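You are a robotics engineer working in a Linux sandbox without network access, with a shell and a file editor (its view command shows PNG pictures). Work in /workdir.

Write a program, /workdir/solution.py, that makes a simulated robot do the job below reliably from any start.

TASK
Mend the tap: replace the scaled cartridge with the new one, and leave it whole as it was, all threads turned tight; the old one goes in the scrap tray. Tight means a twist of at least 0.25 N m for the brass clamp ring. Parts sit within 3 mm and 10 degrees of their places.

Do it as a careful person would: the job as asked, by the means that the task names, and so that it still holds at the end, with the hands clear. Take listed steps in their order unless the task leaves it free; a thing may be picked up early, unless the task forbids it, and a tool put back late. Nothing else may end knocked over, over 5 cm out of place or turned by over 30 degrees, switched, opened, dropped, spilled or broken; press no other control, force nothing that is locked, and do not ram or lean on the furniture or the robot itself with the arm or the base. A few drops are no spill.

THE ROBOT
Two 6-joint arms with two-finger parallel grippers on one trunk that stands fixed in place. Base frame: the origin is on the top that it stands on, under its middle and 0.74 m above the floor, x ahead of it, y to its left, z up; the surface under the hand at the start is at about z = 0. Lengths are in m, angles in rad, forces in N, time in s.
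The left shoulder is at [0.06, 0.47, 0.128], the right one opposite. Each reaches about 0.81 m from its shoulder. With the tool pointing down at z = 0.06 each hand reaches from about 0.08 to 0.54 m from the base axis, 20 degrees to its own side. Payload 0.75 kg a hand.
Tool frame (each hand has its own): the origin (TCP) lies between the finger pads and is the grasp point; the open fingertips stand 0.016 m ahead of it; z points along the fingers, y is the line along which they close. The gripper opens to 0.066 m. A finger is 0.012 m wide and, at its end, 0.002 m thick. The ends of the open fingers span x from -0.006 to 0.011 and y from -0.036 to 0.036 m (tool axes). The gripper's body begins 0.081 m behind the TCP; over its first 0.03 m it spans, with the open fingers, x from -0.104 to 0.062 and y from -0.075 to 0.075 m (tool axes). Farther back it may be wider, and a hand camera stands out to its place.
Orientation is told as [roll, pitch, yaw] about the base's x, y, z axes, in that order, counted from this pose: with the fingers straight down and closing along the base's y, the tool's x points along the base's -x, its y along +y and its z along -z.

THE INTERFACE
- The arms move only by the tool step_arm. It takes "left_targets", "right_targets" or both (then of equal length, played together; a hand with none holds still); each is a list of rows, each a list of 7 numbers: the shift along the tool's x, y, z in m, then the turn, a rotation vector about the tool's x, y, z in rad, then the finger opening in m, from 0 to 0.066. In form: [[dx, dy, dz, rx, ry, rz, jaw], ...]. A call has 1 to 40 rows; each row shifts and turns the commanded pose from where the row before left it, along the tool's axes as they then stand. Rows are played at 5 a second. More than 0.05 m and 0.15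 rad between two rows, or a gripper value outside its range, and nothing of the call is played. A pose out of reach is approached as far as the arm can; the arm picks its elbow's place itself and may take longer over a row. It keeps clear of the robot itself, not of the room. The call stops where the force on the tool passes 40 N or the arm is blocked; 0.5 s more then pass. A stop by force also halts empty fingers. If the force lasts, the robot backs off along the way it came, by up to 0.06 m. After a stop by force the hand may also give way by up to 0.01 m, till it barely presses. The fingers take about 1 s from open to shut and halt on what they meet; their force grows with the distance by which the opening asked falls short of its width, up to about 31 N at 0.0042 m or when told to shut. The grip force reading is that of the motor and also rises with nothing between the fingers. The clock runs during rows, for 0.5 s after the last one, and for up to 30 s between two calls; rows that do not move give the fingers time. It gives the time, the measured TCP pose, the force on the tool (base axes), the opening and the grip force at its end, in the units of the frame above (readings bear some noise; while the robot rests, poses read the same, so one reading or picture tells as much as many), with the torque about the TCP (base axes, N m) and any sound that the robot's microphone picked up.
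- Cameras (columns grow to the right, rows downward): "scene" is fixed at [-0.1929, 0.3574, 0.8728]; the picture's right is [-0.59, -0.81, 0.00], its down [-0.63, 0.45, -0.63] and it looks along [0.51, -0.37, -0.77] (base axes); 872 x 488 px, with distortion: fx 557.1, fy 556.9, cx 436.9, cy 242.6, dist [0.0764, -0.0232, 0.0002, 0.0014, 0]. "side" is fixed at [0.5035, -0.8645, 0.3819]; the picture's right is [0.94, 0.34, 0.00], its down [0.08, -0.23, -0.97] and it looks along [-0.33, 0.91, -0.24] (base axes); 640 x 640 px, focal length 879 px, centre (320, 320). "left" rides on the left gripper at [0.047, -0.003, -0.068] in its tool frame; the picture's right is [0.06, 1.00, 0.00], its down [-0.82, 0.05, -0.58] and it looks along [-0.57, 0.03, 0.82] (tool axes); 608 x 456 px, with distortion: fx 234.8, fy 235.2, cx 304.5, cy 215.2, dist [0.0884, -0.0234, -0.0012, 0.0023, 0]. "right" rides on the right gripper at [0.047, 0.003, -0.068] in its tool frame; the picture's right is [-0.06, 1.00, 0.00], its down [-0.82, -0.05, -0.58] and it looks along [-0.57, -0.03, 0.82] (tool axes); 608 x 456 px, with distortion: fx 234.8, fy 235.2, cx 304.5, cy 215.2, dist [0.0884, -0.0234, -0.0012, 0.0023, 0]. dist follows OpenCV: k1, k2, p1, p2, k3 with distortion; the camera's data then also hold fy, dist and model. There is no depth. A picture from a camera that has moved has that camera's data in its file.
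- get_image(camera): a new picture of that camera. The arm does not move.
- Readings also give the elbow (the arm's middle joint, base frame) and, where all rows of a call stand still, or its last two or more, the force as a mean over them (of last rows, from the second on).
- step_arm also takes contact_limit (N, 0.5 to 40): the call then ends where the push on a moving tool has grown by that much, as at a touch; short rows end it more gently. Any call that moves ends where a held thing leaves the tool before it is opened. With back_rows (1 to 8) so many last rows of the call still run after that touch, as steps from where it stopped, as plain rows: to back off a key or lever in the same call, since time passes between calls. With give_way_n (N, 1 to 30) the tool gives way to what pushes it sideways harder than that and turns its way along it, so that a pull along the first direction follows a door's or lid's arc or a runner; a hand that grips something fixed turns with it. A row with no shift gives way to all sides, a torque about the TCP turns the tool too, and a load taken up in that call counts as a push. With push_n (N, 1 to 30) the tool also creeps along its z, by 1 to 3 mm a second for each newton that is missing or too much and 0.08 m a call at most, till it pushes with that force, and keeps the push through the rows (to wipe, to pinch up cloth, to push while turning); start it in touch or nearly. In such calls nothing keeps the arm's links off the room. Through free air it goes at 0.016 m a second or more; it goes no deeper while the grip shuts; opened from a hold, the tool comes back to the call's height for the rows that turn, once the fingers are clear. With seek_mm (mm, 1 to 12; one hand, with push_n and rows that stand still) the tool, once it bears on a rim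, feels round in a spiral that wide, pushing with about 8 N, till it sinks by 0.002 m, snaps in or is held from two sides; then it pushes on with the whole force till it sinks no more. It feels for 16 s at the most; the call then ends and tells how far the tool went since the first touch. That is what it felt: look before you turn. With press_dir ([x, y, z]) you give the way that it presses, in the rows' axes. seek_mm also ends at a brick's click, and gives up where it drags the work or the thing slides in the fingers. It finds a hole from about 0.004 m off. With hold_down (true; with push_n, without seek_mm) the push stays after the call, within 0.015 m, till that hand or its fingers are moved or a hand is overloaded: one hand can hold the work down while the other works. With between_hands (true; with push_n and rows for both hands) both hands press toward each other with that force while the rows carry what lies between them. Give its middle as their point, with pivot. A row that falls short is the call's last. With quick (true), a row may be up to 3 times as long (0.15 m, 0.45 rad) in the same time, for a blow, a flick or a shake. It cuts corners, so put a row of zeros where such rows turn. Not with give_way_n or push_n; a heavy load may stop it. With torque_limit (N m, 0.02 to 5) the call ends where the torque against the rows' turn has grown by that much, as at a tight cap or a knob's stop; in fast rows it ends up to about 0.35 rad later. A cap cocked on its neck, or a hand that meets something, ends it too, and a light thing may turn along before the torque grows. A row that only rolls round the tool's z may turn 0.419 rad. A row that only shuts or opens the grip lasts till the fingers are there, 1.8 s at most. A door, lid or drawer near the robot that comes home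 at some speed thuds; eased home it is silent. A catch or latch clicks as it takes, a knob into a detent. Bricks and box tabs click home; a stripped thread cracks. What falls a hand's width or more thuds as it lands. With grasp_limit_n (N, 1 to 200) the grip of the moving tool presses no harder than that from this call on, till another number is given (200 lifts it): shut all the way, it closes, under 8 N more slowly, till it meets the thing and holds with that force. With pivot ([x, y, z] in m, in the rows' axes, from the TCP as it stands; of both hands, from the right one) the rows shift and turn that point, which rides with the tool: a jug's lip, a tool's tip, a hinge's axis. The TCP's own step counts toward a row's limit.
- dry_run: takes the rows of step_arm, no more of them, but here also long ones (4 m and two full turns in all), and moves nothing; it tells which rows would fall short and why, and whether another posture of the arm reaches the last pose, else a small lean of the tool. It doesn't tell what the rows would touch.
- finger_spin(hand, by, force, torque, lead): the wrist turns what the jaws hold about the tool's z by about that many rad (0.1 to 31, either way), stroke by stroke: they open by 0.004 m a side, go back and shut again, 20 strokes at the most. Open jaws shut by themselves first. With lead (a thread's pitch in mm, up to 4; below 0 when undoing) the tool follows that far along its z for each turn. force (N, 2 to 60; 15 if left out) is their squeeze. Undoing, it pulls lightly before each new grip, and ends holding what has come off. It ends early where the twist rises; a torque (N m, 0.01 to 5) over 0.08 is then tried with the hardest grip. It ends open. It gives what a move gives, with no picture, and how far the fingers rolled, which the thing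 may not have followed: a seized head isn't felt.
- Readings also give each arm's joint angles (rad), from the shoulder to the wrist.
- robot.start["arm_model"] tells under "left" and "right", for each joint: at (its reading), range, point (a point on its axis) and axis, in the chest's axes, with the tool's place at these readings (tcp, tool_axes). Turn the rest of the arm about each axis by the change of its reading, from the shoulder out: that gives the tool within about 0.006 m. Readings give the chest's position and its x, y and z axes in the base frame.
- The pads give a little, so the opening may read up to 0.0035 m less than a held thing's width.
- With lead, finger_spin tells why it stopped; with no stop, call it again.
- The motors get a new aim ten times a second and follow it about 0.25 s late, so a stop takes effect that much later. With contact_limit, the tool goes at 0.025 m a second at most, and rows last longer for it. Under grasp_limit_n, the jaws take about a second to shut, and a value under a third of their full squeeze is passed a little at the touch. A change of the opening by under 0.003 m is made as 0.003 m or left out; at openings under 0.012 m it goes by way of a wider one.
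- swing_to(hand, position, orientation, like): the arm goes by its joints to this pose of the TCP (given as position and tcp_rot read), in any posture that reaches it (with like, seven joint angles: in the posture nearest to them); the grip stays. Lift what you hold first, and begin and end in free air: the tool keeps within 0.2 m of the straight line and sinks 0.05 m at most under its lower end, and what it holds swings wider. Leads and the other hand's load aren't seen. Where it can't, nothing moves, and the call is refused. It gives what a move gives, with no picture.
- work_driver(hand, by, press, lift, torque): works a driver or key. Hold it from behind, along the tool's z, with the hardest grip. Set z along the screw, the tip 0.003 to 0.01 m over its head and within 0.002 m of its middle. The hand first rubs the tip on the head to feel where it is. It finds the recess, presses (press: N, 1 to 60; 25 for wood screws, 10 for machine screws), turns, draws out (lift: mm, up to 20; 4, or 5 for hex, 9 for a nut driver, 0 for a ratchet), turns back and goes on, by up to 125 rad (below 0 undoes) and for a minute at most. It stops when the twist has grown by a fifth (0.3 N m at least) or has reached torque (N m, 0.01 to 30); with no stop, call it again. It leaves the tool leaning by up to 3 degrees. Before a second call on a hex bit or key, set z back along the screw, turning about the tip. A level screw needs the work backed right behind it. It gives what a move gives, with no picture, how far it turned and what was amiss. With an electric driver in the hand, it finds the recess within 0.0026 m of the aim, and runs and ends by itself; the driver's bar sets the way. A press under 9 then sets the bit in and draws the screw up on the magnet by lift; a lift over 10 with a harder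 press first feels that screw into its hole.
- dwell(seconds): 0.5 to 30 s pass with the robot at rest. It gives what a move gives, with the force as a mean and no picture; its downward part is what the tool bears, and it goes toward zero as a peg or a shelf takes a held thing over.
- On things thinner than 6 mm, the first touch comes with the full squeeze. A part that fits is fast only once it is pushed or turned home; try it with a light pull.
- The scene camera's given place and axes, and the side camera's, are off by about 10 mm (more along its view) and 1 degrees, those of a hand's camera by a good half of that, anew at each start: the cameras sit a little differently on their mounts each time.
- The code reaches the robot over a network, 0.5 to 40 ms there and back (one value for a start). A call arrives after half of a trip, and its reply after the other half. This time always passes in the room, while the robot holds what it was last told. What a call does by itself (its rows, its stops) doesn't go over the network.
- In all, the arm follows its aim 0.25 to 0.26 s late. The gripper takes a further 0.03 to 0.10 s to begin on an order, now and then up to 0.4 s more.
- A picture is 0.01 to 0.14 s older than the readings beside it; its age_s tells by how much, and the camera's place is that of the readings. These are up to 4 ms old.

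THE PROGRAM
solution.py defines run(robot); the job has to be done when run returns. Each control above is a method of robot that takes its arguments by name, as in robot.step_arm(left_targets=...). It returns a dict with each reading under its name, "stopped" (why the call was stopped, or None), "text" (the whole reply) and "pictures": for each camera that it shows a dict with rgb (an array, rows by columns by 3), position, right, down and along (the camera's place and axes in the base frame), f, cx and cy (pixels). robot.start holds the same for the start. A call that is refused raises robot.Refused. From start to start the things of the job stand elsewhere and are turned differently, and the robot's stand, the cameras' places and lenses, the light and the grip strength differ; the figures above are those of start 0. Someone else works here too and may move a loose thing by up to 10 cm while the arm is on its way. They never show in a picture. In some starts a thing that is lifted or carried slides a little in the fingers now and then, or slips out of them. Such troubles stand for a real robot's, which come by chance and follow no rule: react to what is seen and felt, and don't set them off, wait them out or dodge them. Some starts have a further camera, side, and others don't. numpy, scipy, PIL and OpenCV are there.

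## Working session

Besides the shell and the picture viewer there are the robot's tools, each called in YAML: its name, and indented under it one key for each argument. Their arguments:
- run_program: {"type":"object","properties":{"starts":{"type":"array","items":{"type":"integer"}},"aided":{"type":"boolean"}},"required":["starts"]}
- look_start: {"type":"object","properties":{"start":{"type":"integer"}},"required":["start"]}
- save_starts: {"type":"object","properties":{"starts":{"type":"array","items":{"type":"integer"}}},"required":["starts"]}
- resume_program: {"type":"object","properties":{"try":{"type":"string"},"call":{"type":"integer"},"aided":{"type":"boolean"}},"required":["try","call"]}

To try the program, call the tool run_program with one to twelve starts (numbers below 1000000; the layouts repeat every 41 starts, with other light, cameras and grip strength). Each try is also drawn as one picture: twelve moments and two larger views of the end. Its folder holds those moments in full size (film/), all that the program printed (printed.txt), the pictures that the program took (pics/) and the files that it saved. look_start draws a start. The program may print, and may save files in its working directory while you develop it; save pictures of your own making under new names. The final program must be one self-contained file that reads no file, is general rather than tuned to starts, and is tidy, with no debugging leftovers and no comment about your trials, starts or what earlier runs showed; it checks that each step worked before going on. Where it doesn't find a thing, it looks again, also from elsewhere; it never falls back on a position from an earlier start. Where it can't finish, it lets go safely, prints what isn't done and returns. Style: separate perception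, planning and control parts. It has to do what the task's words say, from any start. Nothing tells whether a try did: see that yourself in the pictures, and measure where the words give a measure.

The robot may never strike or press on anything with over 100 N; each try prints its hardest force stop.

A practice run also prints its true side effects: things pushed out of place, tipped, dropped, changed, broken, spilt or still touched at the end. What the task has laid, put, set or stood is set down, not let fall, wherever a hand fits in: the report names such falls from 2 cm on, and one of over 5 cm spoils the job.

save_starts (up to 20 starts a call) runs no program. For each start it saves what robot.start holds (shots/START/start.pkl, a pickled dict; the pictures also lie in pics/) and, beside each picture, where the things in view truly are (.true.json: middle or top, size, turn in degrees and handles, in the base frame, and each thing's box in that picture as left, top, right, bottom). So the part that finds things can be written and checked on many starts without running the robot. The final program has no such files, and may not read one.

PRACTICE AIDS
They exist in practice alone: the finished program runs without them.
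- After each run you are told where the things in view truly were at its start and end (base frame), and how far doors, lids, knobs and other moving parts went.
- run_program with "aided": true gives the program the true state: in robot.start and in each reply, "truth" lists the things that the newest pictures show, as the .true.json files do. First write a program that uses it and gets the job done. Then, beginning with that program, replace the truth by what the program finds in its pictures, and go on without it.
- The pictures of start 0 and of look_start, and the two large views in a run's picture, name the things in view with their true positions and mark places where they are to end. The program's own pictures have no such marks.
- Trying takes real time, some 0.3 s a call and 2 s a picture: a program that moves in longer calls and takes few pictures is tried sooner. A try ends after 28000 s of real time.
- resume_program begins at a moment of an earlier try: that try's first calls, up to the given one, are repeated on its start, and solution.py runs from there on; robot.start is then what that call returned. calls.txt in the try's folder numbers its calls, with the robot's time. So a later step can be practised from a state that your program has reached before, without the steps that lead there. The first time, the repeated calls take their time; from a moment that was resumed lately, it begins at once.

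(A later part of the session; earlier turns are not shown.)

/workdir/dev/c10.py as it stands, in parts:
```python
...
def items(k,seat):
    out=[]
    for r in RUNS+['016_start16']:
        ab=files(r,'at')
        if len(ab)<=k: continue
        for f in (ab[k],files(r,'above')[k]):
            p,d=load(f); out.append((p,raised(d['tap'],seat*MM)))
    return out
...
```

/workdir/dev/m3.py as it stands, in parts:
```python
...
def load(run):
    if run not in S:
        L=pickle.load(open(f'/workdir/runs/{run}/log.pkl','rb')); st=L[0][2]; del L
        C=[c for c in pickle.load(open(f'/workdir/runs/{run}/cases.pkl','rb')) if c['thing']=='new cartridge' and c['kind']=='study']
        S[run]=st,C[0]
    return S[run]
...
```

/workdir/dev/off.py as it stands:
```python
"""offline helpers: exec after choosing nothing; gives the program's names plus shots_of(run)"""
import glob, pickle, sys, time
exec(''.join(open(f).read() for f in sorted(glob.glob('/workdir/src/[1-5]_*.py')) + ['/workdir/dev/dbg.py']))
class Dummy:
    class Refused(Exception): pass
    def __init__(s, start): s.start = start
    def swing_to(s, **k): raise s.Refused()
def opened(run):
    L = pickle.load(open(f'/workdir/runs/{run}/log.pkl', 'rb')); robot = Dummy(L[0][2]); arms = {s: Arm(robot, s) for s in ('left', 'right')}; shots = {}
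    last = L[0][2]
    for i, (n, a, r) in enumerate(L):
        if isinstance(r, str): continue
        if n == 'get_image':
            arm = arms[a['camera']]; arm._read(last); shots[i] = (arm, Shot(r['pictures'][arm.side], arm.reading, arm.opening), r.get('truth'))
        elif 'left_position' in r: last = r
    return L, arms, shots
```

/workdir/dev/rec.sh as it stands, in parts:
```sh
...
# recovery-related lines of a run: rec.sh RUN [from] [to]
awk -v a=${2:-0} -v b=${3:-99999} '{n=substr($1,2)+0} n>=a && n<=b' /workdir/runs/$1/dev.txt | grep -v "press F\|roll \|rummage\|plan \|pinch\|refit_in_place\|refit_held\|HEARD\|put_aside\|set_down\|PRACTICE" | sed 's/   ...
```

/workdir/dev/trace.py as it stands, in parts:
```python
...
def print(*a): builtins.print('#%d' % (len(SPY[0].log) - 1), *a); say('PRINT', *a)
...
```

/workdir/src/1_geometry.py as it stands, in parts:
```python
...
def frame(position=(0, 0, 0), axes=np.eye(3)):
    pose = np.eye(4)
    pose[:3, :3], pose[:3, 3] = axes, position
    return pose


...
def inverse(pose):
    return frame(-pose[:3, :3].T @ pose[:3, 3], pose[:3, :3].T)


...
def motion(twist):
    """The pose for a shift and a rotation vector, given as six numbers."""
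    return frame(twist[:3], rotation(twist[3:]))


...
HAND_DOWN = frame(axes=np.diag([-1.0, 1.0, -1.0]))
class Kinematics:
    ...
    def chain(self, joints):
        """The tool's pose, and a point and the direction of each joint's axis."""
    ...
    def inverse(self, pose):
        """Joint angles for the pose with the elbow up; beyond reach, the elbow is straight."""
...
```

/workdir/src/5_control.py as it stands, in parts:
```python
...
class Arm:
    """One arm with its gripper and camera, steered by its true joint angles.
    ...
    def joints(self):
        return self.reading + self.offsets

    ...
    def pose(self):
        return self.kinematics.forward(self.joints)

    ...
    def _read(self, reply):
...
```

```bash
cd /workdir && awk '{n=substr($1,2)+0} n>=283 && n<=545' runs/029_start103/dev.txt | sed 's/  */ /g; s/ [0-9.]*s$//; s/new cartridge/NC/g; s/in tap//; s/lean//' | cut -c1-150 | head -150
```

```text
#283 refit_in_place NC 0.47 moved [ 0.6 -0.2 0.3] yaw -1.1 tilt 0.2  0.4 yaw 37.8 | true@283 [0.261, 0.332, 0.042] d=[ 4 -5 0] yaw 40.0 tilt 0
#286 pinch NC 0.0333 force 33.2
#290 refit_held NC 0.41 moved [ 0.1 0.1 -0.2] yaw -0.3 tilt 0.6  9.7 yaw -95.0 | true@290 [0.296, -0.068, 0.158] d=[-1 -4 -1] yaw -93.0 tilt 9
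#290 refit_in_place tap 0.54 moved [ 0.9 3.1 -1.3] yaw -1.5 tilt 0.8  0.9 yaw -96.1 | true@290 [0.289, -0.015, 0.055] d=[ 0 -3 -1] yaw -95.0 tilt 0
#304 press F=-0  [[ 1. 0.3 25.3] mm,  [-0.1 0. ], yaw 0.3] w 0.0333 Fz 5.4
#305 press F=-0  [[ 1.3 0.2 25. ] mm,  [-0.5 -0.2], yaw -0.2] w 0.0333 Fz 7.2
#306 press F=-4  [[ 1.9 -1. 23. ] mm,  [-0.7 -0.3], yaw -0.3] w 0.0333 Fz 5.9
#307 press F=-4  [[ 1.8 -0.9 22.2] mm,  [-0.5 -0.4], yaw -0.3] w 0.0333 Fz -9.5
#308 press F=-8  [[ 1.2 -0.8 19.2] mm,  [-0.3 -0.2], yaw -0.3] w 0.0333 Fz 6.4
#309 press F=-8  [[ 1.3 -0.7 17.7] mm,  [-0.3 -0.1], yaw -0.2] w 0.0333 Fz 9.3
#310 press F=-0  [[ 1.3 -0.5 13.9] mm,  [-0.2 -0.1], yaw -0.1] w 0.0333 Fz 2.8
#311 press F=-0  [[ 1.1 -0.5 11.9] mm,  [-0.3 -0.1], yaw -0.1] w 0.0333 Fz 6.0
#312 press F=-0  [[ 1.3 -0.2 9.4] mm,  [-0.3 -0.1], yaw -0.0] w 0.0333 Fz 6.1
#313 press F=-0  [[ 1.3 -0.6 6.9] mm,  [-0.3 -0.2], yaw 0.0] w 0.0333 Fz 6.2
#314 press F=-0  [[ 1.3 -0.4 5.8] mm,  [-0.3 -0.2], yaw 0.1] w 0.0333 Fz -4.9
#315 press F=-0  [[1.3 0. 4.5] mm,  [-0.4 -0.2], yaw -0.0] w 0.0333 Fz 1.3
#316 press F=-0  [[1.3 0.2 0.9] mm,  [-0.3 -0.2], yaw 0.0] w 0.0333 Fz 5.8
#317 press F=-0  [[1.2 0. 0.5] mm,  [-0.4 -0.2], yaw 0.3] w 0.0333 Fz 6.0
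#318 press F=-4  [[ 1.4 -0. 0.6] mm,  [-0.7 -0.3], yaw 0.3] w 0.0333 Fz 6.7
#319 press F=-8  [[1.5 0. 0.6] mm,  [-0.7 -0.3], yaw 0.2] w 0.0333 Fz -1.8
#320 press F=-12  [[ 1.4 -0. 0.6] mm,  [-0.7 -0.3], yaw 0.2] w 0.0333 Fz 15.6
#321 press F=-16  [[1.2 0. 0.7] mm,  [-0.4 -0.2], yaw 0.2] w 0.0333 Fz 3.8
#322 press F=-20  [[1.3 0. 0.6] mm,  [-0.7 -0.4], yaw 0.2] w 0.0333 Fz 14.3
#324 press F=-0  [[ 2. 0.4 10.3] mm,  [-1.1 -0.6], yaw 4.2] w 0.0333 Fz -7.4
#325 press F=-4  [[ 1.6 -0.1 10.8] mm,  [-0.7 -0.4], yaw 4.2] w 0.0333 Fz -8.8
#326 press F=-8  [[ 1.3 -0.4 8.5] mm,  [-0.3 -0.1], yaw 4.2] w 0.0333 Fz 5.6
#327 press F=-8  [[ 1. -0.2 7.4] mm,  [-0.8 -0.2], yaw 4.1] w 0.0333 Fz 7.7
#328 press F=-8  [[ 0.9 -0.1 7.5] mm,  [-0.6 -0.5], yaw 4.2] w 0.0333 Fz 4.8
#329 press F=-12  [[ 0.9 -0.2 7.5] mm,  [-0.6 -0.3], yaw 4.3] w 0.0333 Fz 3.0
#330 press F=-16  [[ 0.6 -0. 7.2] mm,  [-0.5 -0.3], yaw 4.3] w 0.0333 Fz 6.3
#331 press F=-20  [[0.4 0.1 7.1] mm,  [-0.6 -0.5], yaw 4.3] w 0.0333 Fz 24.1
#333 press F=-0  [[0.6 0.3 8.1] mm,  [-0.6 -0.6], yaw -4.1] w 0.0333 Fz -2.1
#334 press F=-4  [[0.7 0.2 8. ] mm,  [-0.7 -0.5], yaw -4.0] w 0.0333 Fz -8.8
#335 press F=-8  [[0.6 0.2 8. ] mm,  [-0.7 -0.5], yaw -4.0] w 0.0333 Fz 5.1
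#336 press F=-12  [[0.5 0. 6.7] mm,  [-0.5 -0.5], yaw -4.0] w 0.0333 Fz 4.4
#337 press F=-12  [[ 0.7 -0. 6.7] mm,  [-0.7 -0.3], yaw -3.9] w 0.0333 Fz 8.1
#338 press F=-16  [[0.5 0.2 6.7] mm,  [-0.4 -0.4], yaw -3.9] w 0.0333 Fz 5.2
#339 press F=-20  [[0.2 0.1 6.6] mm,  [-0.4 -0.4], yaw -3.8] w 0.0333 Fz 22.9
#341 press F=-0  [[0.3 0.1 9. ] mm,  [-1. -0.4], yaw 7.9] w 0.0333 Fz -7.5
#342 press F=-4  [[ 0.4 -0.1 10.6] mm,  [-0.9 -0.2], yaw 8.1] w 0.0333 Fz -2.6
#343 press F=-8  [[0.5 0.1 7. ] mm,  [-0.4 -0.3], yaw 8.0] w 0.0333 Fz -6.0
#344 press F=-8  [[ 0.6 -0.2 6.9] mm,  [-0.6 0. ], yaw 8.1] w 0.0333 Fz -0.6
#345 press F=-12  [[ 0.3 -0.2 6.8] mm,  [-0.5 0. ], yaw 8.1] w 0.0333 Fz 14.0
#346 press F=-16  [[ 0.4 -0. 6.8] mm,  [-0.7 -0.3], yaw 8.2] w 0.0333 Fz 14.2
#347 press F=-20  [[ 0.4 -0. 6.8] mm,  [-0.7 -0.2], yaw 8.2] w 0.0333 Fz 10.5
#349 press F=-0  [[ 0.1 0.2 13.2] mm,  [-0.7 -0.8], yaw -8.0] w 0.0333 Fz -7.7
#350 press F=-4  [[ 0.2 0.1 13.3] mm,  [-0.6 -0.6], yaw -7.9] w 0.0333 Fz -8.3
#351 press F=-8  [[ 0.1 -0. 11.5] mm,  [-0.6 -0.2], yaw -7.7] w 0.0333 Fz -6.5
#352 press F=-8  [[ 0.1 -0.1 10.5] mm,  [-0.3 -0.5], yaw -7.8] w 0.0333 Fz 2.7
#353 press F=-12  [[0.6 0.1 6.9] mm,  [-0.3 -0.3], yaw -7.8] w 0.0333 Fz -3.0
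#354 press F=-12  [[0.4 0.1 6.8] mm,  [-0.5 -0.3], yaw -8.0] w 0.0333 Fz 20.6
#355 press F=-16  [[0.5 0.3 6.7] mm,  [-0.4 -0.3], yaw -8.1] w 0.0333 Fz 5.9
#356 press F=-20  [[0.4 0.3 6.7] mm,  [-0.4 -0.3], yaw -8.0] w 0.0333 Fz 21.4
#358 press F=-0  [[ 0.5 -0.2 7.3] mm,  [-0.6 -0.2], yaw 12.3] w 0.0333 Fz -7.2
#359 press F=-4  [[ 0.5 -0.3 7.2] mm,  [-0.7 -0.1], yaw 12.3] w 0.0333 Fz 0.4
#360 press F=-8  [[ 0.5 -0.1 6.8] mm,  [-0.6 -0.4], yaw 12.1] w 0.0333 Fz 2.0
#361 press F=-12  [[-0. -0.1 6.7] mm,  [-0.6 -0.4], yaw 12.1] w 0.0333 Fz 18.8
#362 press F=-16  [[ 0.1 -0.1 6.8] mm,  [-0.7 -0.2], yaw 12.2] w 0.0333 Fz 5.3
#363 press F=-20  [[ 0. -0.1 6.8] mm,  [-0.7 -0.2], yaw 12.2] w 0.0333 Fz 20.5
#365 press F=-0  [[ 0.5 0.8 11.5] mm,  [-0.8 -0.8], yaw -11.8] w 0.0333 Fz -1.4
#366 press F=-4  [[ 0.1 0.3 11.4] mm,  [-0.4 -0.5], yaw -11.9] w 0.0333 Fz -7.1
#367 press F=-8  [[0.1 0.2 6.9] mm,  [ 0.1 -0.2], yaw -11.9] w 0.0333 Fz -6.3
#368 press F=-8  [[0.1 0.1 6.5] mm,  [-0.3 -0.5], yaw -12.0] w 0.0333 Fz 11.8
#369 press F=-12  [[0. 0.2 6.6] mm,  [-0.3 -0.4], yaw -11.8] w 0.0333 Fz 11.7
#370 press F=-16  [[0.1 0.1 6.6] mm,  [-0.4 -0.4], yaw -11.8] w 0.0333 Fz 21.4
#371 press F=-20  [[0.2 0.3 6.7] mm,  [-0.5 -0.5], yaw -11.8] w 0.0333 Fz 12.7
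#372 PRINT Trouble: the NC does not go home.
#372 _leave_on_tap left t=617
#377 refit_in_place tap 0.41 moved [-1.2 1. -0.6] yaw 0.3 tilt 0.6  0.5 yaw -95.8 | true@377 [0.289, -0.015, 0.055] d=[-1 -1 -2] yaw -95.0 tilt 0
#377 fit NC t=621
#377 _slide_on NC t=621
#377 _study tap t=621
#395 refit_in_place tap 0.44 moved [ 0.9 -4.5 2.3] yaw 1.0 tilt 0.6  0.5 yaw -94.8 | true@395 [0.289, -0.015, 0.055] d=[ 0 -6 0] yaw -95.0 tilt 0
#395 study tap 0.44 moved [ 0.9 -4.5 2.3] yaw 1.0 tilt 0.6  0.5 yaw -94.8 | true@395 [0.289, -0.015, 0.055] d=[ 0 -6 0] yaw -95.0 tilt 0
#395 plan NC L 0.12 w 35  0 roll -43; standing lean 0
#395 plan NC R 0.09 w 35  0 roll 17; standing lean 0
#398 refit_in_place tap 0.52 moved [-0. 0.2 -0.1] yaw -0.2 tilt 0.3  0.2 yaw -94.9 | true@398 [0.289, -0.015, 0.055] d=[ 0 -6 0] yaw -95.0 tilt 0
#401 refit_in_place tap 0.37 moved [-0.4 -0. -0.2] yaw -0.1 tilt 0.2  0.1 yaw -95.0 | true@401 [0.289, -0.015, 0.055] d=[-1 -6 0] yaw -95.0 tilt 0
#403 pinch NC 0.0333 force 32.8
#404 press F=0  [[ 0. 0.6 17.6] mm,  [ 0.1 -0.1], yaw -11.9] w 0.0333 Fz -8.5
#405 press F=0  [[ 0.3 0.6 21.4] mm,  [-0. -0.2], yaw -11.9] w 0.0333 Fz -8.1
#406 press F=0  [[-0.6 0.4 27.9] mm,  [ 0. -0.2], yaw -11.8] w 0.0333 Fz -8.9
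#407 press F=0  [[-0.2 -0.4 31.8] mm,  [0.1 0.1], yaw -11.9] w 0.0333 Fz -9.4
#410 refit_held NC 0.39 moved [ 0.5 0.8 -5.7] yaw -2.2 tilt 3.3  1.3 yaw -97.3 | true@410 [0.334, 0.02, 0.165] d=[ 1 -6 0] yaw -98.0 tilt 1
#410 refit_in_place tap 0.61 moved [ 1.5 -0.2 0.1] yaw 0.5 tilt 0.8  0.7 yaw -94.5 | true@410 [0.289, -0.015, 0.055] d=[ 1 -7 0] yaw -95.0 tilt 0
#415 press F=-0  [[ 0.6 1.7 26.2] mm,  [ 0.1 -0.4], yaw -0.2] w 0.0333 Fz 5.8
#416 press F=-0  [[ 0.3 1.6 25.9] mm,  [ 0.4 -0.5], yaw -0.1] w 0.0333 Fz 10.7
#417 press F=-4  [[ 0.9 1.2 25.9] mm,  [ 0.3 -0.5], yaw -0.1] w 0.0333 Fz -1.9
#418 press F=-8  [[ 0.7 1.1 26. ] mm,  [ 0.3 -0.5], yaw -0.1] w 0.0333 Fz 1.8
#419 press F=-12  [[ 0.5 1.1 25.8] mm,  [ 0.3 -0.5], yaw -0.0] w 0.0333 Fz 13.6
#420 press F=-16  [[ 0.6 -0.2 24.6] mm,  [ 0. -0.5], yaw 0.1] w 0.0333 Fz 9.8
#421 press F=-16  [[-0.5 -1.9 22.7] mm,  [ 0.1 -0.4], yaw -0.1] w 0.0336 Fz 27.4
#422 press F=-16  [[-0.8 -2.5 22.1] mm,  [ 0.2 -0.3], yaw -0.1] w 0.0336 Fz 27.6
#423 press F=-20  [[-1.3 -3. 21.1] mm,  [ 0.2 -0.4], yaw 0.2] w 0.0339 Fz 20.1
#424 press F=-20  [[-1.3 -3. 21.1] mm,  [ 0.2 -0.4], yaw 0.2] w 0.0339 Fz 14.7
#428 press F=-0  [[-0.5 1.1 24.9] mm,  [0.1 0. ], yaw -0.3] w 0.0339 Fz 6.2
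#429 press F=-0  [[-0.2 1.1 23.1] mm,  [ 0.3 -0.1], yaw -0.2] w 0.0339 Fz 18.3
#430 press F=-0  [[-0.3 1.1 23. ] mm,  [ 0.4 -0.1], yaw -0.2] w 0.0339 Fz 18.1
#431 press F=-4  [[ 0.1 0.9 22.8] mm,  [ 0.2 -0.3], yaw 0.2] w 0.0339 Fz 5.0
#432 press F=-8  [[ 0.4 0.6 22.5] mm,  [ 0.3 -0.2], yaw 0.0] w 0.0339 Fz 13.0
#433 press F=-12  [[ 0.4 0.6 22.4] mm,  [ 0.3 -0.2], yaw 0.1] w 0.0339 Fz 8.7
#434 press F=-16  [[ 0.5 0.7 22.3] mm,  [ 0.1 -0.4], yaw 0.1] w 0.0339 Fz 11.4
#435 press F=-20  [[ 0.2 1.7 22.1] mm,  [ 0.3 -0.6], yaw -0.3] w 0.0336 Fz 31.0
#441 press F=-0  [[-1.6 0.2 26.5] mm,  [0. 0.1], yaw -0.2] w 0.0336 Fz 4.2
#442 press F=-0  [[-1.5 0.2 22.8] mm,  [0. 0.], yaw -0.3] w 0.0336 Fz 9.7
#443 press F=-0  [[-1.6 0.2 22.5] mm,  [ 0.5 -0.2], yaw 0.0] w 0.0336 Fz 5.1
#444 press F=-4  [[-0.5 -0.1 22. ] mm,  [0.1 0. ], yaw -0.0] w 0.0336 Fz -2.8
#445 press F=-8  [[-0.9 0.1 21.9] mm,  [ 0.5 -0.4], yaw 0.0] w 0.0336 Fz 20.3
#446 press F=-12  [[-0.7 -0.1 21.8] mm,  [ 0.3 -0.2], yaw 0.0] w 0.0336 Fz 7.5
#447 press F=-16  [[-0.9 -0.1 21.8] mm,  [ 0.3 -0.2], yaw 0.0] w 0.0336 Fz 25.9
#448 press F=-20  [[-0.7 -0.1 21.6] mm,  [ 0.1 -0.4], yaw 0.2] w 0.0336 Fz 27.6
#453 press F=-0  [[-1. -0.2 23.3] mm,  [-0.2 -0.1], yaw -0.3] w 0.0336 Fz 5.4
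#454 press F=-0  [[-1. -0.4 22.6] mm,  [ 0.6 -0.3], yaw -0.2] w 0.0336 Fz 6.4
#455 press F=-4  [[-1. -0.5 22.3] mm,  [ 0.6 -0.3], yaw -0.0] w 0.0336 Fz 4.6
#456 press F=-8  [[-1.1 -0.5 22.1] mm,  [ 0.5 -0.4], yaw 0.1] w 0.0336 Fz 2.2
#457 press F=-12  [[-1.3 -0.7 21.8] mm,  [ 0.5 -0.3], yaw 0.1] w 0.0336 Fz 10.2
#458 press F=-16  [[-1.3 -0.8 21.8] mm,  [ 0.4 -0.4], yaw 0.3] w 0.0336 Fz 16.9
#459 press F=-20  [[-0.3 -1.7 21.2] mm,  [ 0.1 -0.3], yaw 0.4] w 0.0336 Fz 13.1
#463 press F=-0  [[-1.8 -0.7 27.8] mm,  [ 0.3 -0.2], yaw 0.1] w 0.0336 Fz 2.5
#464 press F=-0  [[-0.9 -1.2 24.4] mm,  [ 0.3 -0.2], yaw 0.2] w 0.0336 Fz 4.6
#465 press F=-0  [[-1.2 -1.4 22.6] mm,  [ 0.3 -0.2], yaw 0.1] w 0.0336 Fz 5.5
#466 press F=-0  [[-1.1 -1.5 22.3] mm,  [ 0.3 -0.2], yaw 0.1] w 0.0336 Fz 5.3
#467 press F=-4  [[-1.7 -1.3 21.6] mm,  [ 0.5 -0.2], yaw 0.1] w 0.0336 Fz 16.9
#468 press F=-8  [[-1.6 -1.4 21.4] mm,  [ 0.5 -0.2], yaw 0.1] w 0.0336 Fz 17.9
#469 press F=-12  [[-1.7 -1.6 21.3] mm,  [ 0.7 -0.3], yaw 0.3] w 0.0336 Fz 24.4
#470 press F=-16  [[-1.2 -1.8 21.2] mm,  [ 0.4 -0.4], yaw 0.4] w 0.0336 Fz 17.9
#471 press F=-20  [[ 0.1 -2.9 20.7] mm,  [ 0.1 -0.4], yaw 0.4] w 0.0336 Fz 24.2
#473 press F=-0  [[ 0.7 0.3 27.3] mm,  [ 0.1 -0.3], yaw -0.2] w 0.0336 Fz 3.2
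#474 press F=-0  [[ 1. -1.2 22.2] mm,  [0. 0.1], yaw -0.2] w 0.0336 Fz 6.5
#475 press F=-0  [[-0.5 -2.6 20.7] mm,  [0.5 0. ], yaw -0.0] w 0.0336 Fz 14.6
#476 press F=-0  [[-0.5 -2.6 20.5] mm,  [ 0.7 -0.1], yaw 0.2] w 0.0336 Fz 1.3
#477 press F=-4  [[-0.5 -2.6 20.4] mm,  [ 0.7 -0.1], yaw 0.2] w 0.0336 Fz 1.3
#478 press F=-8  [[ 0. -2.9 20.3] mm,  [ 0.3 -0. ], yaw 0.4] w 0.0336 Fz 2.3
#479 press F=-12  [[ 0.9 -3.5 19.9] mm,  [ 0.3 -0.4], yaw 0.4] w 0.0339 Fz 23.1
#480 press F=-16  [[ 1.1 -3.7 19.7] mm,  [ 0.2 -0.4], yaw 0.4] w 0.0339 Fz 22.2
#481 press F=-20  [[ 3.6 -5.3 18.5] mm,  [-0.3 0. ], yaw 0.5] w 0.0339 Fz 18.6
#482 press F=-0  [[-0. -3.4 20.2] mm,  [0.8 0.1], yaw 0.2] w 0.0336 Fz -0.4
#483 press F=-4  [[-0.2 -3.2 20.2] mm,  [0.7 0. ], yaw 0.4] w 0.0336 Fz -1.5
#484 press F=-8  [[ 0.7 -3.4 20.1] mm,  [0.4 0. ], yaw 0.4] w 0.0336 Fz 1.4
#485 press F=-12  [[ 0.7 -3.5 19.9] mm,  [ 0.2 -0. ], yaw 0.4] w 0.0336 Fz 12.5
#486 press F=-16  [[ 1. -3.4 19.4] mm,  [ 0.5 -0.2], yaw 0.3] w 0.0336 Fz 19.3
#487 press F=-20  [[ 2. -4.2 19. ] mm,  [ 0.2 -0.1], yaw 0.4] w 0.0336 Fz 23.5
#489 press F=-0  [[-2.2 -0.9 21.2] mm,  [ 0.9 -0.1], yaw 3.9] w 0.0336 Fz -5.4
#490 press F=-4  [[-2.2 -1. 21.1] mm,  [ 0.6 -0.4], yaw 4.1] w 0.0336 Fz 12.6
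#491 press F=-8  [[-0.6 -2.2 20.4] mm,  [ 0.5 -0. ], yaw 4.0] w 0.0336 Fz 21.4
#492 press F=-12  [[ 0.1 -2.8 19.9] mm,  [ 0.4 -0.3], yaw 4.0] w 0.0336 Fz 22.8
#493 press F=-16  [[ 1.1 -3.1 19.4] mm,  [ 0.2 -0.2], yaw 4.3] w 0.0336 Fz 14.0
#494 press F=-20  [[ 1.6 -3.4 19.1] mm,  [ 0.1 -0.1], yaw 4.3] w 0.0336 Fz 32.4
#496 press F=-0  [[-0.6 -3. 20. ] mm,  [ 0.8 -0. ], yaw -3.8] w 0.0336 Fz 15.6
#497 press F=-4  [[-0.5 -3. 20. ] mm,  [ 0.8 -0.1], yaw -3.9] w 0.0336 Fz 6.5
```

```bash
cd /workdir && cat dev/raw.py; python - <<'E'
import pickle,numpy as np
np.set_printoptions(precision=2,suppress=True,linewidth=200)
L=pickle.load(open('/workdir/runs/029_start103/log.pkl','rb'))
for i in range(291,336):
    n,a,r=L[i]
    if n!='step_arm': print(i,n); continue
    rows=np.array(a['left_targets']); print(i,len(rows),'dz cmd %.1f'%(-1000*rows[:,2].sum()),'z %.1f'%(r['left_position'][2]*1000),'F',r['left_ft_force'],np.degrees(r['left_joint angles'])[[0,1,3,4,5,6]])
E
```

```text
"""raw.py RUN side a b [text]"""
import pickle,sys
L=pickle.load(open(f'/workdir/runs/{sys.argv[1]}/log.pkl','rb')); s=sys.argv[2]
for i in range(int(sys.argv[3]),int(sys.argv[4])+1):
    n,a,r=L[i]
    if isinstance(r,str): print(i,n,r[:200]); continue
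    if s+'_position' in r:
        print(i,n,len(a.get(s+'_targets',[])),r[s+'_position'],'F',r[s+'_ft_force'],'M',r[s+'_moment'],'w',r[s+'_width'],[(t['name'][-9:],t['centre'],t.get('tilt')) for t in r.get('truth') or [] if any(k in t['name'] for k in sys.argv[5:])])
        if r.get('stopped'): print('    ',r['stopped'][:700])
291 2 dz cmd -3.0 z 160.2 F [9.7, -22.9, 3.0] [ 66.92  52.02  20.28  -3.32  99.52 -42.23]
292 6 dz cmd 2.9 z 161.9 F [7.8, -17.7, 0.4] [ 63.48  50.08  23.09  -3.38 108.58 -46.58]
293 2 dz cmd -15.3 z 167.3 F [-5.5, 9.0, -1.3] [ 63.43  53.97  14.5   -3.38 114.02 -47.1 ]
294 2 dz cmd 11.9 z 158.5 F [9.2, -18.3, 1.3] [ 63.43  52.88  18.28  -3.38 111.61 -47.1 ]
295 2 dz cmd 4.5 z 164.2 F [10.2, -19.3, 1.7] [ 63.43  51.91  19.31  -3.38 111.33 -47.1 ]
296 2 dz cmd -13.9 z 169.1 F [-3.8, 5.9, -1.0] [ 63.43  53.11  15.81  -3.5  113.62 -46.98]
297 2 dz cmd -6.8 z 155.4 F [1.6, -4.9, 0.4] [ 63.43  52.2   20.63  -3.38 111.61 -46.93]
298 2 dz cmd 3.3 z 168.6 F [-3.1, 5.8, -0.2] [ 63.43  54.49  13.18  -3.32 114.82 -46.98]
299 2 dz cmd 4.8 z 150.8 F [9.2, -20.4, 2.9] [ 63.43  50.88  23.89  -3.32 108.58 -47.1 ]
300 2 dz cmd 5.0 z 157.5 F [5.6, -9.2, -1.0] [ 63.43  51.39  21.43  -3.32 110.18 -46.98]
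301 2 dz cmd -0.8 z 155.1 F [11.8, -25.6, 4.3] [ 63.43  50.99  22.92  -3.32 109.21 -46.98]
302 2 dz cmd 0.3 z 155.4 F [0.3, -2.2, -5.4] [ 63.43  51.11  22.52  -3.38 109.78 -46.93]
303 2 dz cmd 0.2 z 155.7 F [3.2, -6.0, -2.9] [ 63.43  50.99  22.57  -3.38 109.72 -46.81]
304 2 dz cmd -4.3 z 151.3 F [13.0, -27.1, 5.4] [ 63.43  50.19  25.1   -3.38 108.   -46.7 ]
305 2 dz cmd -4.5 z 150.9 F [12.2, -25.9, 7.2] [ 63.43  48.87  27.62  -3.32 106.28 -47.1 ]
306 2 dz cmd -6.3 z 148.9 F [12.4, -22.8, 5.9] [ 63.6   48.01  29.68  -3.38 104.91 -46.98]
307 2 dz cmd -10.9 z 148.1 F [-12.3, 21.4, -9.5] [ 63.6   48.19  29.62  -3.38 105.02 -47.1 ]
308 2 dz cmd -9.6 z 145.2 F [1.5, -7.3, 6.4] [ 63.6   48.19  30.19  -3.38 104.68 -46.98]
309 2 dz cmd -1.2 z 143.7 F [3.4, -9.4, 9.3] [ 63.48  48.19  30.48  -3.38 104.39 -46.98]
310 2 dz cmd 20.2 z 139.9 F [11.9, -25.1, 2.8] [ 63.48  48.13  31.4   -3.38 103.71 -46.93]
311 2 dz cmd -3.8 z 137.8 F [14.0, -29.5, 6.0] [ 63.48  47.73  32.37  -3.38 103.02 -46.93]
312 2 dz cmd -2.1 z 135.3 F [13.7, -29.3, 6.1] [ 63.48  47.38  33.52  -3.38 102.22 -46.81]
313 2 dz cmd -2.5 z 132.8 F [13.9, -30.3, 6.2] [ 63.48  47.1   34.61  -3.38 101.41 -46.81]
314 2 dz cmd -14.1 z 131.7 F [-7.0, 14.9, -4.9] [ 63.48  47.1   34.89  -3.38 101.13 -46.7 ]
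315 2 dz cmd 4.9 z 130.4 F [5.2, -12.4, 1.3] [ 63.48  46.98  35.29  -3.32 100.73 -46.81]
316 2 dz cmd -7.3 z 126.8 F [7.9, -17.6, 5.8] [ 63.48  46.93  36.1   -3.38  99.98 -46.81]
317 2 dz cmd 8.0 z 126.4 F [14.3, -27.5, 6.0] [ 63.48  46.58  36.78  -3.38  99.58 -46.58]
318 2 dz cmd -18.0 z 126.5 F [3.6, -7.5, 6.7] [ 63.48  46.01  37.82  -3.32  98.78 -46.58]
319 2 dz cmd -3.0 z 126.5 F [-8.8, 16.0, -1.8] [ 63.48  46.12  37.59  -3.32  98.89 -46.58]
320 2 dz cmd -6.0 z 126.5 F [5.7, -14.8, 15.6] [ 63.48  46.18  37.41  -3.32  99.12 -46.7 ]
321 2 dz cmd -5.9 z 126.6 F [-8.1, 16.8, 3.8] [ 63.48  46.52  36.78  -3.38  99.58 -46.7 ]
322 2 dz cmd -9.0 z 126.5 F [-2.3, 4.9, 14.3] [ 63.48  46.01  37.82  -3.38  98.78 -46.7 ]
323 2 dz cmd 41.4 z 129.2 F [-5.7, 12.4, -7.7] [ 63.48  46.12  37.13  -3.21  99.18 -46.7 ]
324 2 dz cmd -5.7 z 136.1 F [-12.1, 24.0, -7.4] [ 63.48  46.29  35.52  -3.32 100.5  -42.69]
325 2 dz cmd 0.9 z 136.7 F [-12.0, 24.3, -8.8] [ 63.48  46.81  34.38  -3.32 101.53 -42.63]
326 2 dz cmd -5.4 z 134.4 F [3.5, -8.8, 5.6] [ 63.48  47.21  34.09  -3.32 101.7  -42.63]
327 2 dz cmd 6.3 z 133.3 F [8.5, -20.9, 7.7] [ 63.31  46.41  35.92  -3.09 100.5  -42.8 ]
328 2 dz cmd -9.5 z 133.4 F [-0.9, 4.0, 4.8] [ 63.48  46.29  35.98  -3.5  100.38 -42.63]
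329 2 dz cmd -6.2 z 133.4 F [-7.7, 13.2, 3.0] [ 63.43  46.29  35.92  -3.32 100.5  -42.63]
330 2 dz cmd -6.0 z 133.1 F [-6.9, 14.0, 6.3] [ 63.43  46.58  35.58  -3.32 100.73 -42.63]
331 2 dz cmd -6.3 z 133.0 F [9.6, -20.8, 24.1] [ 63.43  46.12  36.5   -3.38 100.1  -42.63]
332 2 dz cmd 38.3 z 132.8 F [9.9, -19.8, 2.2] [ 63.48  46.12  36.38  -3.38 100.1  -42.63]
333 3 dz cmd -8.4 z 134.1 F [-4.0, 6.3, -2.1] [ 63.48  46.18  36.1   -3.61 100.32 -50.88]
334 2 dz cmd -4.8 z 133.9 F [-9.7, 20.6, -8.8] [ 63.48  46.18  35.98  -3.61 100.38 -50.82]
335 2 dz cmd -6.1 z 133.9 F [1.8, -2.5, 5.1] [ 63.48  46.18  36.1   -3.61 100.32 -50.82]
```

```bash
cd /workdir && cat > dev/n1.py <<'E'
exec(open('/workdir/dev/off.py').read())
import os
def series(run):
    L=pickle.load(open(f'/workdir/runs/{run}/log.pkl','rb')); st=L[0][2]; out={}
    for side in ('left','right'):
        arm=Arm(Dummy(st),side); k=arm.kinematics; cmd=arm.read_pose; rows=[]
        for i,(n,a,r) in enumerate(L[1:],1):
            if isinstance(r,str): continue
            if n=='swing_to' and a['hand']==side:
                cmd=frame(a['position'],Rotation.from_euler('xyz',a['orientation']).as_matrix()@HAND_DOWN[:3,:3])
            elif n=='step_arm' and side+'_targets' in a:
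                for row in a[side+'_targets']: cmd=cmd@motion(np.array(row[:6]))
            else: continue
            arm._read(r)
            if r.get('stopped') or 'out of reach' in r['text']: continue
            q=arm.reading; pose,pts,axes=k.chain(q); tau=-(np.cross(axes,pose[:3,3]-pts)@np.array(r[side+'_ft_force'])+axes@np.array(r[side+'_moment']))
            rows.append(np.r_[i,q,k.inverse(cmd)-q,tau,r[side+'_width'],len(a.get(side+'_targets',[]))])
        out[side]=np.array(rows)
    return out
if __name__=='__main__':
    D={run:series(run) for run in sorted(os.listdir('/workdir/runs')) if run.startswith('029')}
    pickle.dump(D,open('/workdir/dev/joints.pkl','wb'))
E
python dev/n1.py && cat > dev/n2.py <<'E'
import pickle,numpy as np
np.set_printoptions(precision=2,suppress=True,linewidth=200)
D=pickle.load(open('/workdir/dev/joints.pkl','rb'))
for run in list(D)[:12:2]:
  for side,A in D[run].items():
    q,lag,tau=A[:,1:7],A[:,7:13],A[:,13:19]; out=[]
    for j in range(6):
        dl,dt,dq=np.diff(lag[:,j]),np.diff(tau[:,j]),np.abs(np.diff(q,axis=0)).max(1)
        m=dq<0.03; K=np.sum(dt[m]*dl[m])/np.sum(dl[m]**2); res=dl[m]-dt[m]/K
        b=np.degrees(lag[:,j]-tau[:,j]/K)
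        out.append('K%6.1f r%.3f b%5.2f±%.2f'%(K,np.degrees(np.median(np.abs(res))),b.mean(),b.std()))
    print(run[9:],side[0],' | '.join(out))
E
python dev/n2.py
```

```text
100 l K  34.6 r0.497 b-0.38±0.81 | K -35.4 r1.685 b-1.29±2.25 | K 492.3 r0.156 b-0.27±0.50 | K  12.7 r0.937 b 0.09±1.08 | K-144.3 r0.688 b-0.11±0.96 | K   0.5 r4.587 b-0.60±4.19
100 r K  72.8 r0.226 b 0.18±0.25 | K  90.9 r0.582 b-0.94±1.32 | K 390.4 r0.217 b-0.10±0.31 | K  13.0 r0.520 b 0.04±0.71 | K -32.5 r1.201 b 0.03±2.68 | K   7.4 r0.261 b 0.24±0.46
102 l K 148.0 r0.170 b 0.04±0.25 | K  30.0 r2.176 b-1.76±5.57 | K 298.0 r0.271 b-0.09±0.53 | K  52.1 r0.328 b 0.13±0.28 | K -74.3 r1.542 b 0.19±2.00 | K   9.4 r0.176 b-0.05±0.35
102 r K  77.2 r0.198 b 0.08±0.26 | K 126.4 r0.552 b-1.00±1.06 | K 426.0 r0.195 b-0.14±0.36 | K  12.2 r0.554 b-0.16±0.76 | K -30.2 r1.677 b 0.06±3.45 | K   8.3 r0.231 b 0.12±0.40
104 l K  90.2 r0.201 b-0.11±0.28 | K 109.5 r0.856 b-1.25±1.66 | K 374.7 r0.295 b-0.41±0.55 | K  31.8 r0.272 b-0.06±0.34 | K  56.2 r1.370 b-0.16±2.46 | K   3.8 r0.401 b-0.17±0.52
104 r K  82.8 r0.193 b-0.08±0.23 | K  97.7 r0.653 b-0.98±1.29 | K 366.0 r0.260 b-0.41±0.44 | K  13.4 r0.502 b 0.05±0.64 | K -11.3 r3.937 b 0.11±8.64 | K   7.7 r0.230 b-0.07±0.41
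106 l K 108.8 r0.128 b-0.18±0.25 | K  87.7 r1.064 b-0.84±1.72 | K 400.2 r0.202 b-0.58±0.36 | K  16.4 r0.403 b 0.23±0.52 | K-137.9 r0.617 b 0.10±0.90 | K   3.2 r0.399 b-0.22±0.54
106 r K  64.9 r0.231 b 0.01±0.30 | K  71.5 r1.257 b-0.81±2.19 | K 374.9 r0.319 b-0.81±0.59 | K  22.5 r0.311 b 0.01±0.45 | K -74.9 r1.114 b 0.45±1.82 | K   8.7 r0.239 b-0.01±0.33
108 l K  72.0 r0.208 b-0.00±0.25 | K 103.3 r0.428 b-0.91±1.05 | K 400.6 r0.190 b-0.01±0.40 | K  18.6 r0.363 b 0.13±0.55 | K  -4.3 r8.308 b 0.04±21.47 | K   7.3 r0.264 b-0.07±0.52
108 r K  69.7 r0.243 b-0.08±0.31 | K  57.9 r2.261 b 0.12±3.53 | K 269.6 r0.524 b-0.37±0.96 | K  -7.7 r0.889 b 0.01±1.19 | K -83.7 r1.986 b 0.00±2.05 | K   5.1 r0.385 b-0.11±0.39
110 l K  66.4 r0.208 b-0.08±0.28 | K 102.6 r0.756 b-1.13±1.44 | K 430.4 r0.213 b-0.38±0.50 | K  13.4 r0.453 b 0.01±0.69 | K -19.4 r2.961 b 0.74±6.44 | K   7.4 r0.236 b-0.10±0.45
110 r K  46.3 r0.334 b 0.09±0.43 | K  35.3 r2.309 b 1.08±3.88 | K 293.6 r0.469 b-0.13±0.55 | K  39.0 r0.121 b 0.03±0.23 | K-110.0 r0.941 b-0.21±1.23 | K   6.2 r0.211 b-0.05±0.30
```

```bash
cd /workdir && sed -i 's/rows.append(np.r_\[i,q,k.inverse(cmd)-q,tau,r\[side+._width.\],len(a.get(side+._targets.,\[\]))\])/rows.append(np.r_[i,q,k.inverse(cmd)-q,-np.cross(axes,pose[:3,3]-pts)@np.array(r[side+"_ft_force"]),-axes@np.array(r[side+"_moment"]),-np.cross(axes,pts[4]-pts)@np.array(r[side+"_ft_force"]),r[side+"_width"],len(a.get(side+"_targets",[]))])/' dev/n1.py && python dev/n1.py && cat > dev/n2.py <<'E'
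import pickle,numpy as np
np.set_printoptions(precision=2,suppress=True,linewidth=200)
D=pickle.load(open('/workdir/dev/joints.pkl','rb'))
for name,f in (('F at tcp',lambda A:A[:,13:19]),('M',lambda A:A[:,19:25]),('F at wrist',lambda A:A[:,25:31]+1e-9)):
 print(name)
 for run in list(D)[:12:4]:
  for side,A in D[run].items():
    q,lag,tau=A[:,1:7],A[:,7:13],f(A); out=[]
    for j in range(6):
        dl,dt,dq=np.diff(lag[:,j]),np.diff(tau[:,j]),np.abs(np.diff(q,axis=0)).max(1)
        m=dq<0.03; K=np.sum(dt[m]*dl[m])/np.sum(dl[m]**2)+1e-9; res=dl[m]-dt[m]/K
        b=np.degrees(lag[:,j]-tau[:,j]/K)
        out.append('K%6.1f c%.2f b%5.2f±%.2f'%(K,np.corrcoef(dl[m],dt[m])[0,1],np.clip(b.mean(),-9,9),min(b.std(),9)))
    print(run[9:],side[0],' | '.join(out))
E
python dev/n2.py 2>/dev/null
```

```text
F at tcp
100 l K  39.5 c0.35 b-0.39±0.75 | K -43.7 c-0.38 b-1.17±2.04 | K 512.9 c0.94 b-0.27±0.49 | K  -0.7 c-0.03 b-1.08±9.00 | K-197.2 c-0.33 b-0.08±0.75 | K  -0.1 c-0.47 b-0.35±0.53
100 r K  73.5 c0.36 b 0.18±0.26 | K  96.8 c0.50 b-0.95±1.34 | K 412.0 c0.74 b-0.10±0.31 | K   8.1 c0.10 b 0.02±1.09 | K -55.8 c-0.13 b-0.10±1.66 | K  -0.0 c-0.09 b 0.67±3.36
104 l K  92.8 c0.47 b-0.11±0.28 | K 109.0 c0.55 b-1.26±1.76 | K 392.4 c0.63 b-0.40±0.56 | K  21.4 c0.25 b-0.07±0.52 | K  38.5 c0.08 b-0.28±3.86 | K  -0.0 c-0.21 b-0.16±1.64
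104 r K  83.8 c0.38 b-0.08±0.24 | K 104.3 c0.43 b-1.00±1.35 | K 394.3 c0.66 b-0.41±0.44 | K   8.3 c0.09 b 0.09±1.09 | K -41.2 c-0.10 b 0.11±2.61 | K  -0.0 c-0.06 b 0.05±5.86
108 l K  67.9 c0.38 b 0.01±0.27 | K 105.8 c0.48 b-0.92±1.14 | K 426.3 c0.74 b-0.01±0.40 | K  -1.0 c-0.01 b-0.92±9.00 | K -31.1 c-0.09 b-0.22±3.19 | K  -0.0 c-0.07 b-0.03±7.06
108 r K  73.2 c0.31 b-0.08±0.31 | K  63.4 c0.24 b 0.05±3.44 | K 283.4 c0.45 b-0.37±0.96 | K  -3.4 c-0.03 b-0.32±3.04 | K-107.3 c-0.18 b-0.00±1.71 | K   0.1 c0.13 b-0.16±0.92
M
100 l K  -4.9 c-0.26 b-0.44±0.70 | K   8.3 c0.34 b-0.67±1.88 | K -20.5 c-0.59 b-0.32±0.71 | K  13.5 c0.40 b 0.03±0.34 | K  52.9 c0.73 b 0.02±0.33 | K   0.6 c0.05 b-0.55±3.35
100 r K  -0.6 c-0.02 b-0.35±7.04 | K  -6.0 c-0.23 b-1.14±2.53 | K -21.6 c-0.43 b-0.10±0.64 | K   4.9 c0.10 b 0.06±1.11 | K  23.4 c0.33 b-0.27±0.65 | K   7.4 c0.64 b 0.24±0.45
104 l K  -2.6 c-0.14 b-0.33±0.97 | K   0.5 c0.02 b 0.01±9.00 | K -17.7 c-0.38 b-0.19±0.98 | K  10.4 c0.27 b-0.05±0.42 | K  17.7 c0.29 b 0.10±0.95 | K   3.9 c0.32 b-0.17±0.51
104 r K  -1.0 c-0.03 b-0.64±4.58 | K  -6.6 c-0.19 b-1.30±3.16 | K -28.3 c-0.48 b-0.47±0.65 | K   5.1 c0.09 b-0.02±1.14 | K  29.8 c0.39 b 0.11±0.60 | K   7.7 c0.60 b-0.07±0.41
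108 l K   4.1 c0.11 b-0.21±1.28 | K  -2.4 c-0.07 b-1.37±7.80 | K -25.7 c-0.45 b-0.04±0.67 | K  19.7 c0.38 b 0.07±0.29 | K  26.8 c0.37 b-0.26±0.68 | K   7.3 c0.65 b-0.07±0.52
108 r K  -3.6 c-0.16 b-0.08±0.73 | K  -5.5 c-0.19 b-0.65±3.63 | K -13.8 c-0.26 b-0.32±1.37 | K  -4.4 c-0.14 b 0.26±1.05 | K  23.6 c0.29 b-0.02±0.82 | K   5.0 c0.32 b-0.11±0.39
F at wrist
100 l K  31.7 c0.44 b-0.31±0.51 | K 127.6 c0.98 b-0.54±0.54 | K 255.2 c0.96 b-0.27±0.41 | K  -0.0 c-0.35 b-0.03±0.41 | K   0.0 cnan b-9.00±0.35 | K   0.0 c0.25 b-0.08±1.10
100 r K  66.8 c0.34 b 0.17±0.26 | K 152.7 c0.91 b-0.89±0.45 | K 235.2 c0.75 b-0.08±0.33 | K  -0.0 c-0.13 b 0.02±1.10 | K   0.0 cnan b-9.00±0.36 | K   0.0 c0.07 b-0.25±4.26
104 l K  74.6 c0.41 b-0.09±0.24 | K 158.2 c0.96 b-0.86±0.53 | K 249.4 c0.76 b-0.46±0.52 | K   0.0 c0.03 b-2.39±5.30 | K   0.0 cnan b-9.00±0.41 | K   0.0 c0.07 b-0.35±2.77
104 r K  84.6 c0.39 b-0.08±0.22 | K 166.1 c0.87 b-0.99±0.43 | K 234.7 c0.73 b-0.41±0.41 | K  -0.0 c-0.10 b 0.03±1.29 | K   0.0 cnan b-9.00±0.36 | K  -0.0 c-0.22 b 0.04±1.38
108 l K  64.8 c0.38 b 0.01±0.26 | K 154.7 c0.88 b-0.89±0.38 | K 261.6 c0.77 b-0.02±0.37 | K  -0.0 c-0.07 b-0.00±2.06 | K   0.0 cnan b-9.00±0.44 | K  -0.0 c-0.10 b 0.02±3.92
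108 r K  57.8 c0.31 b-0.10±0.27 | K 117.9 c0.90 b-0.65±0.65 | K 111.1 c0.48 b-0.20±1.11 | K  -0.0 c-0.26 b 0.19±0.51 | K   0.0 cnan b-9.00±0.48 | K   0.0 c0.23 b-0.17±0.69
```

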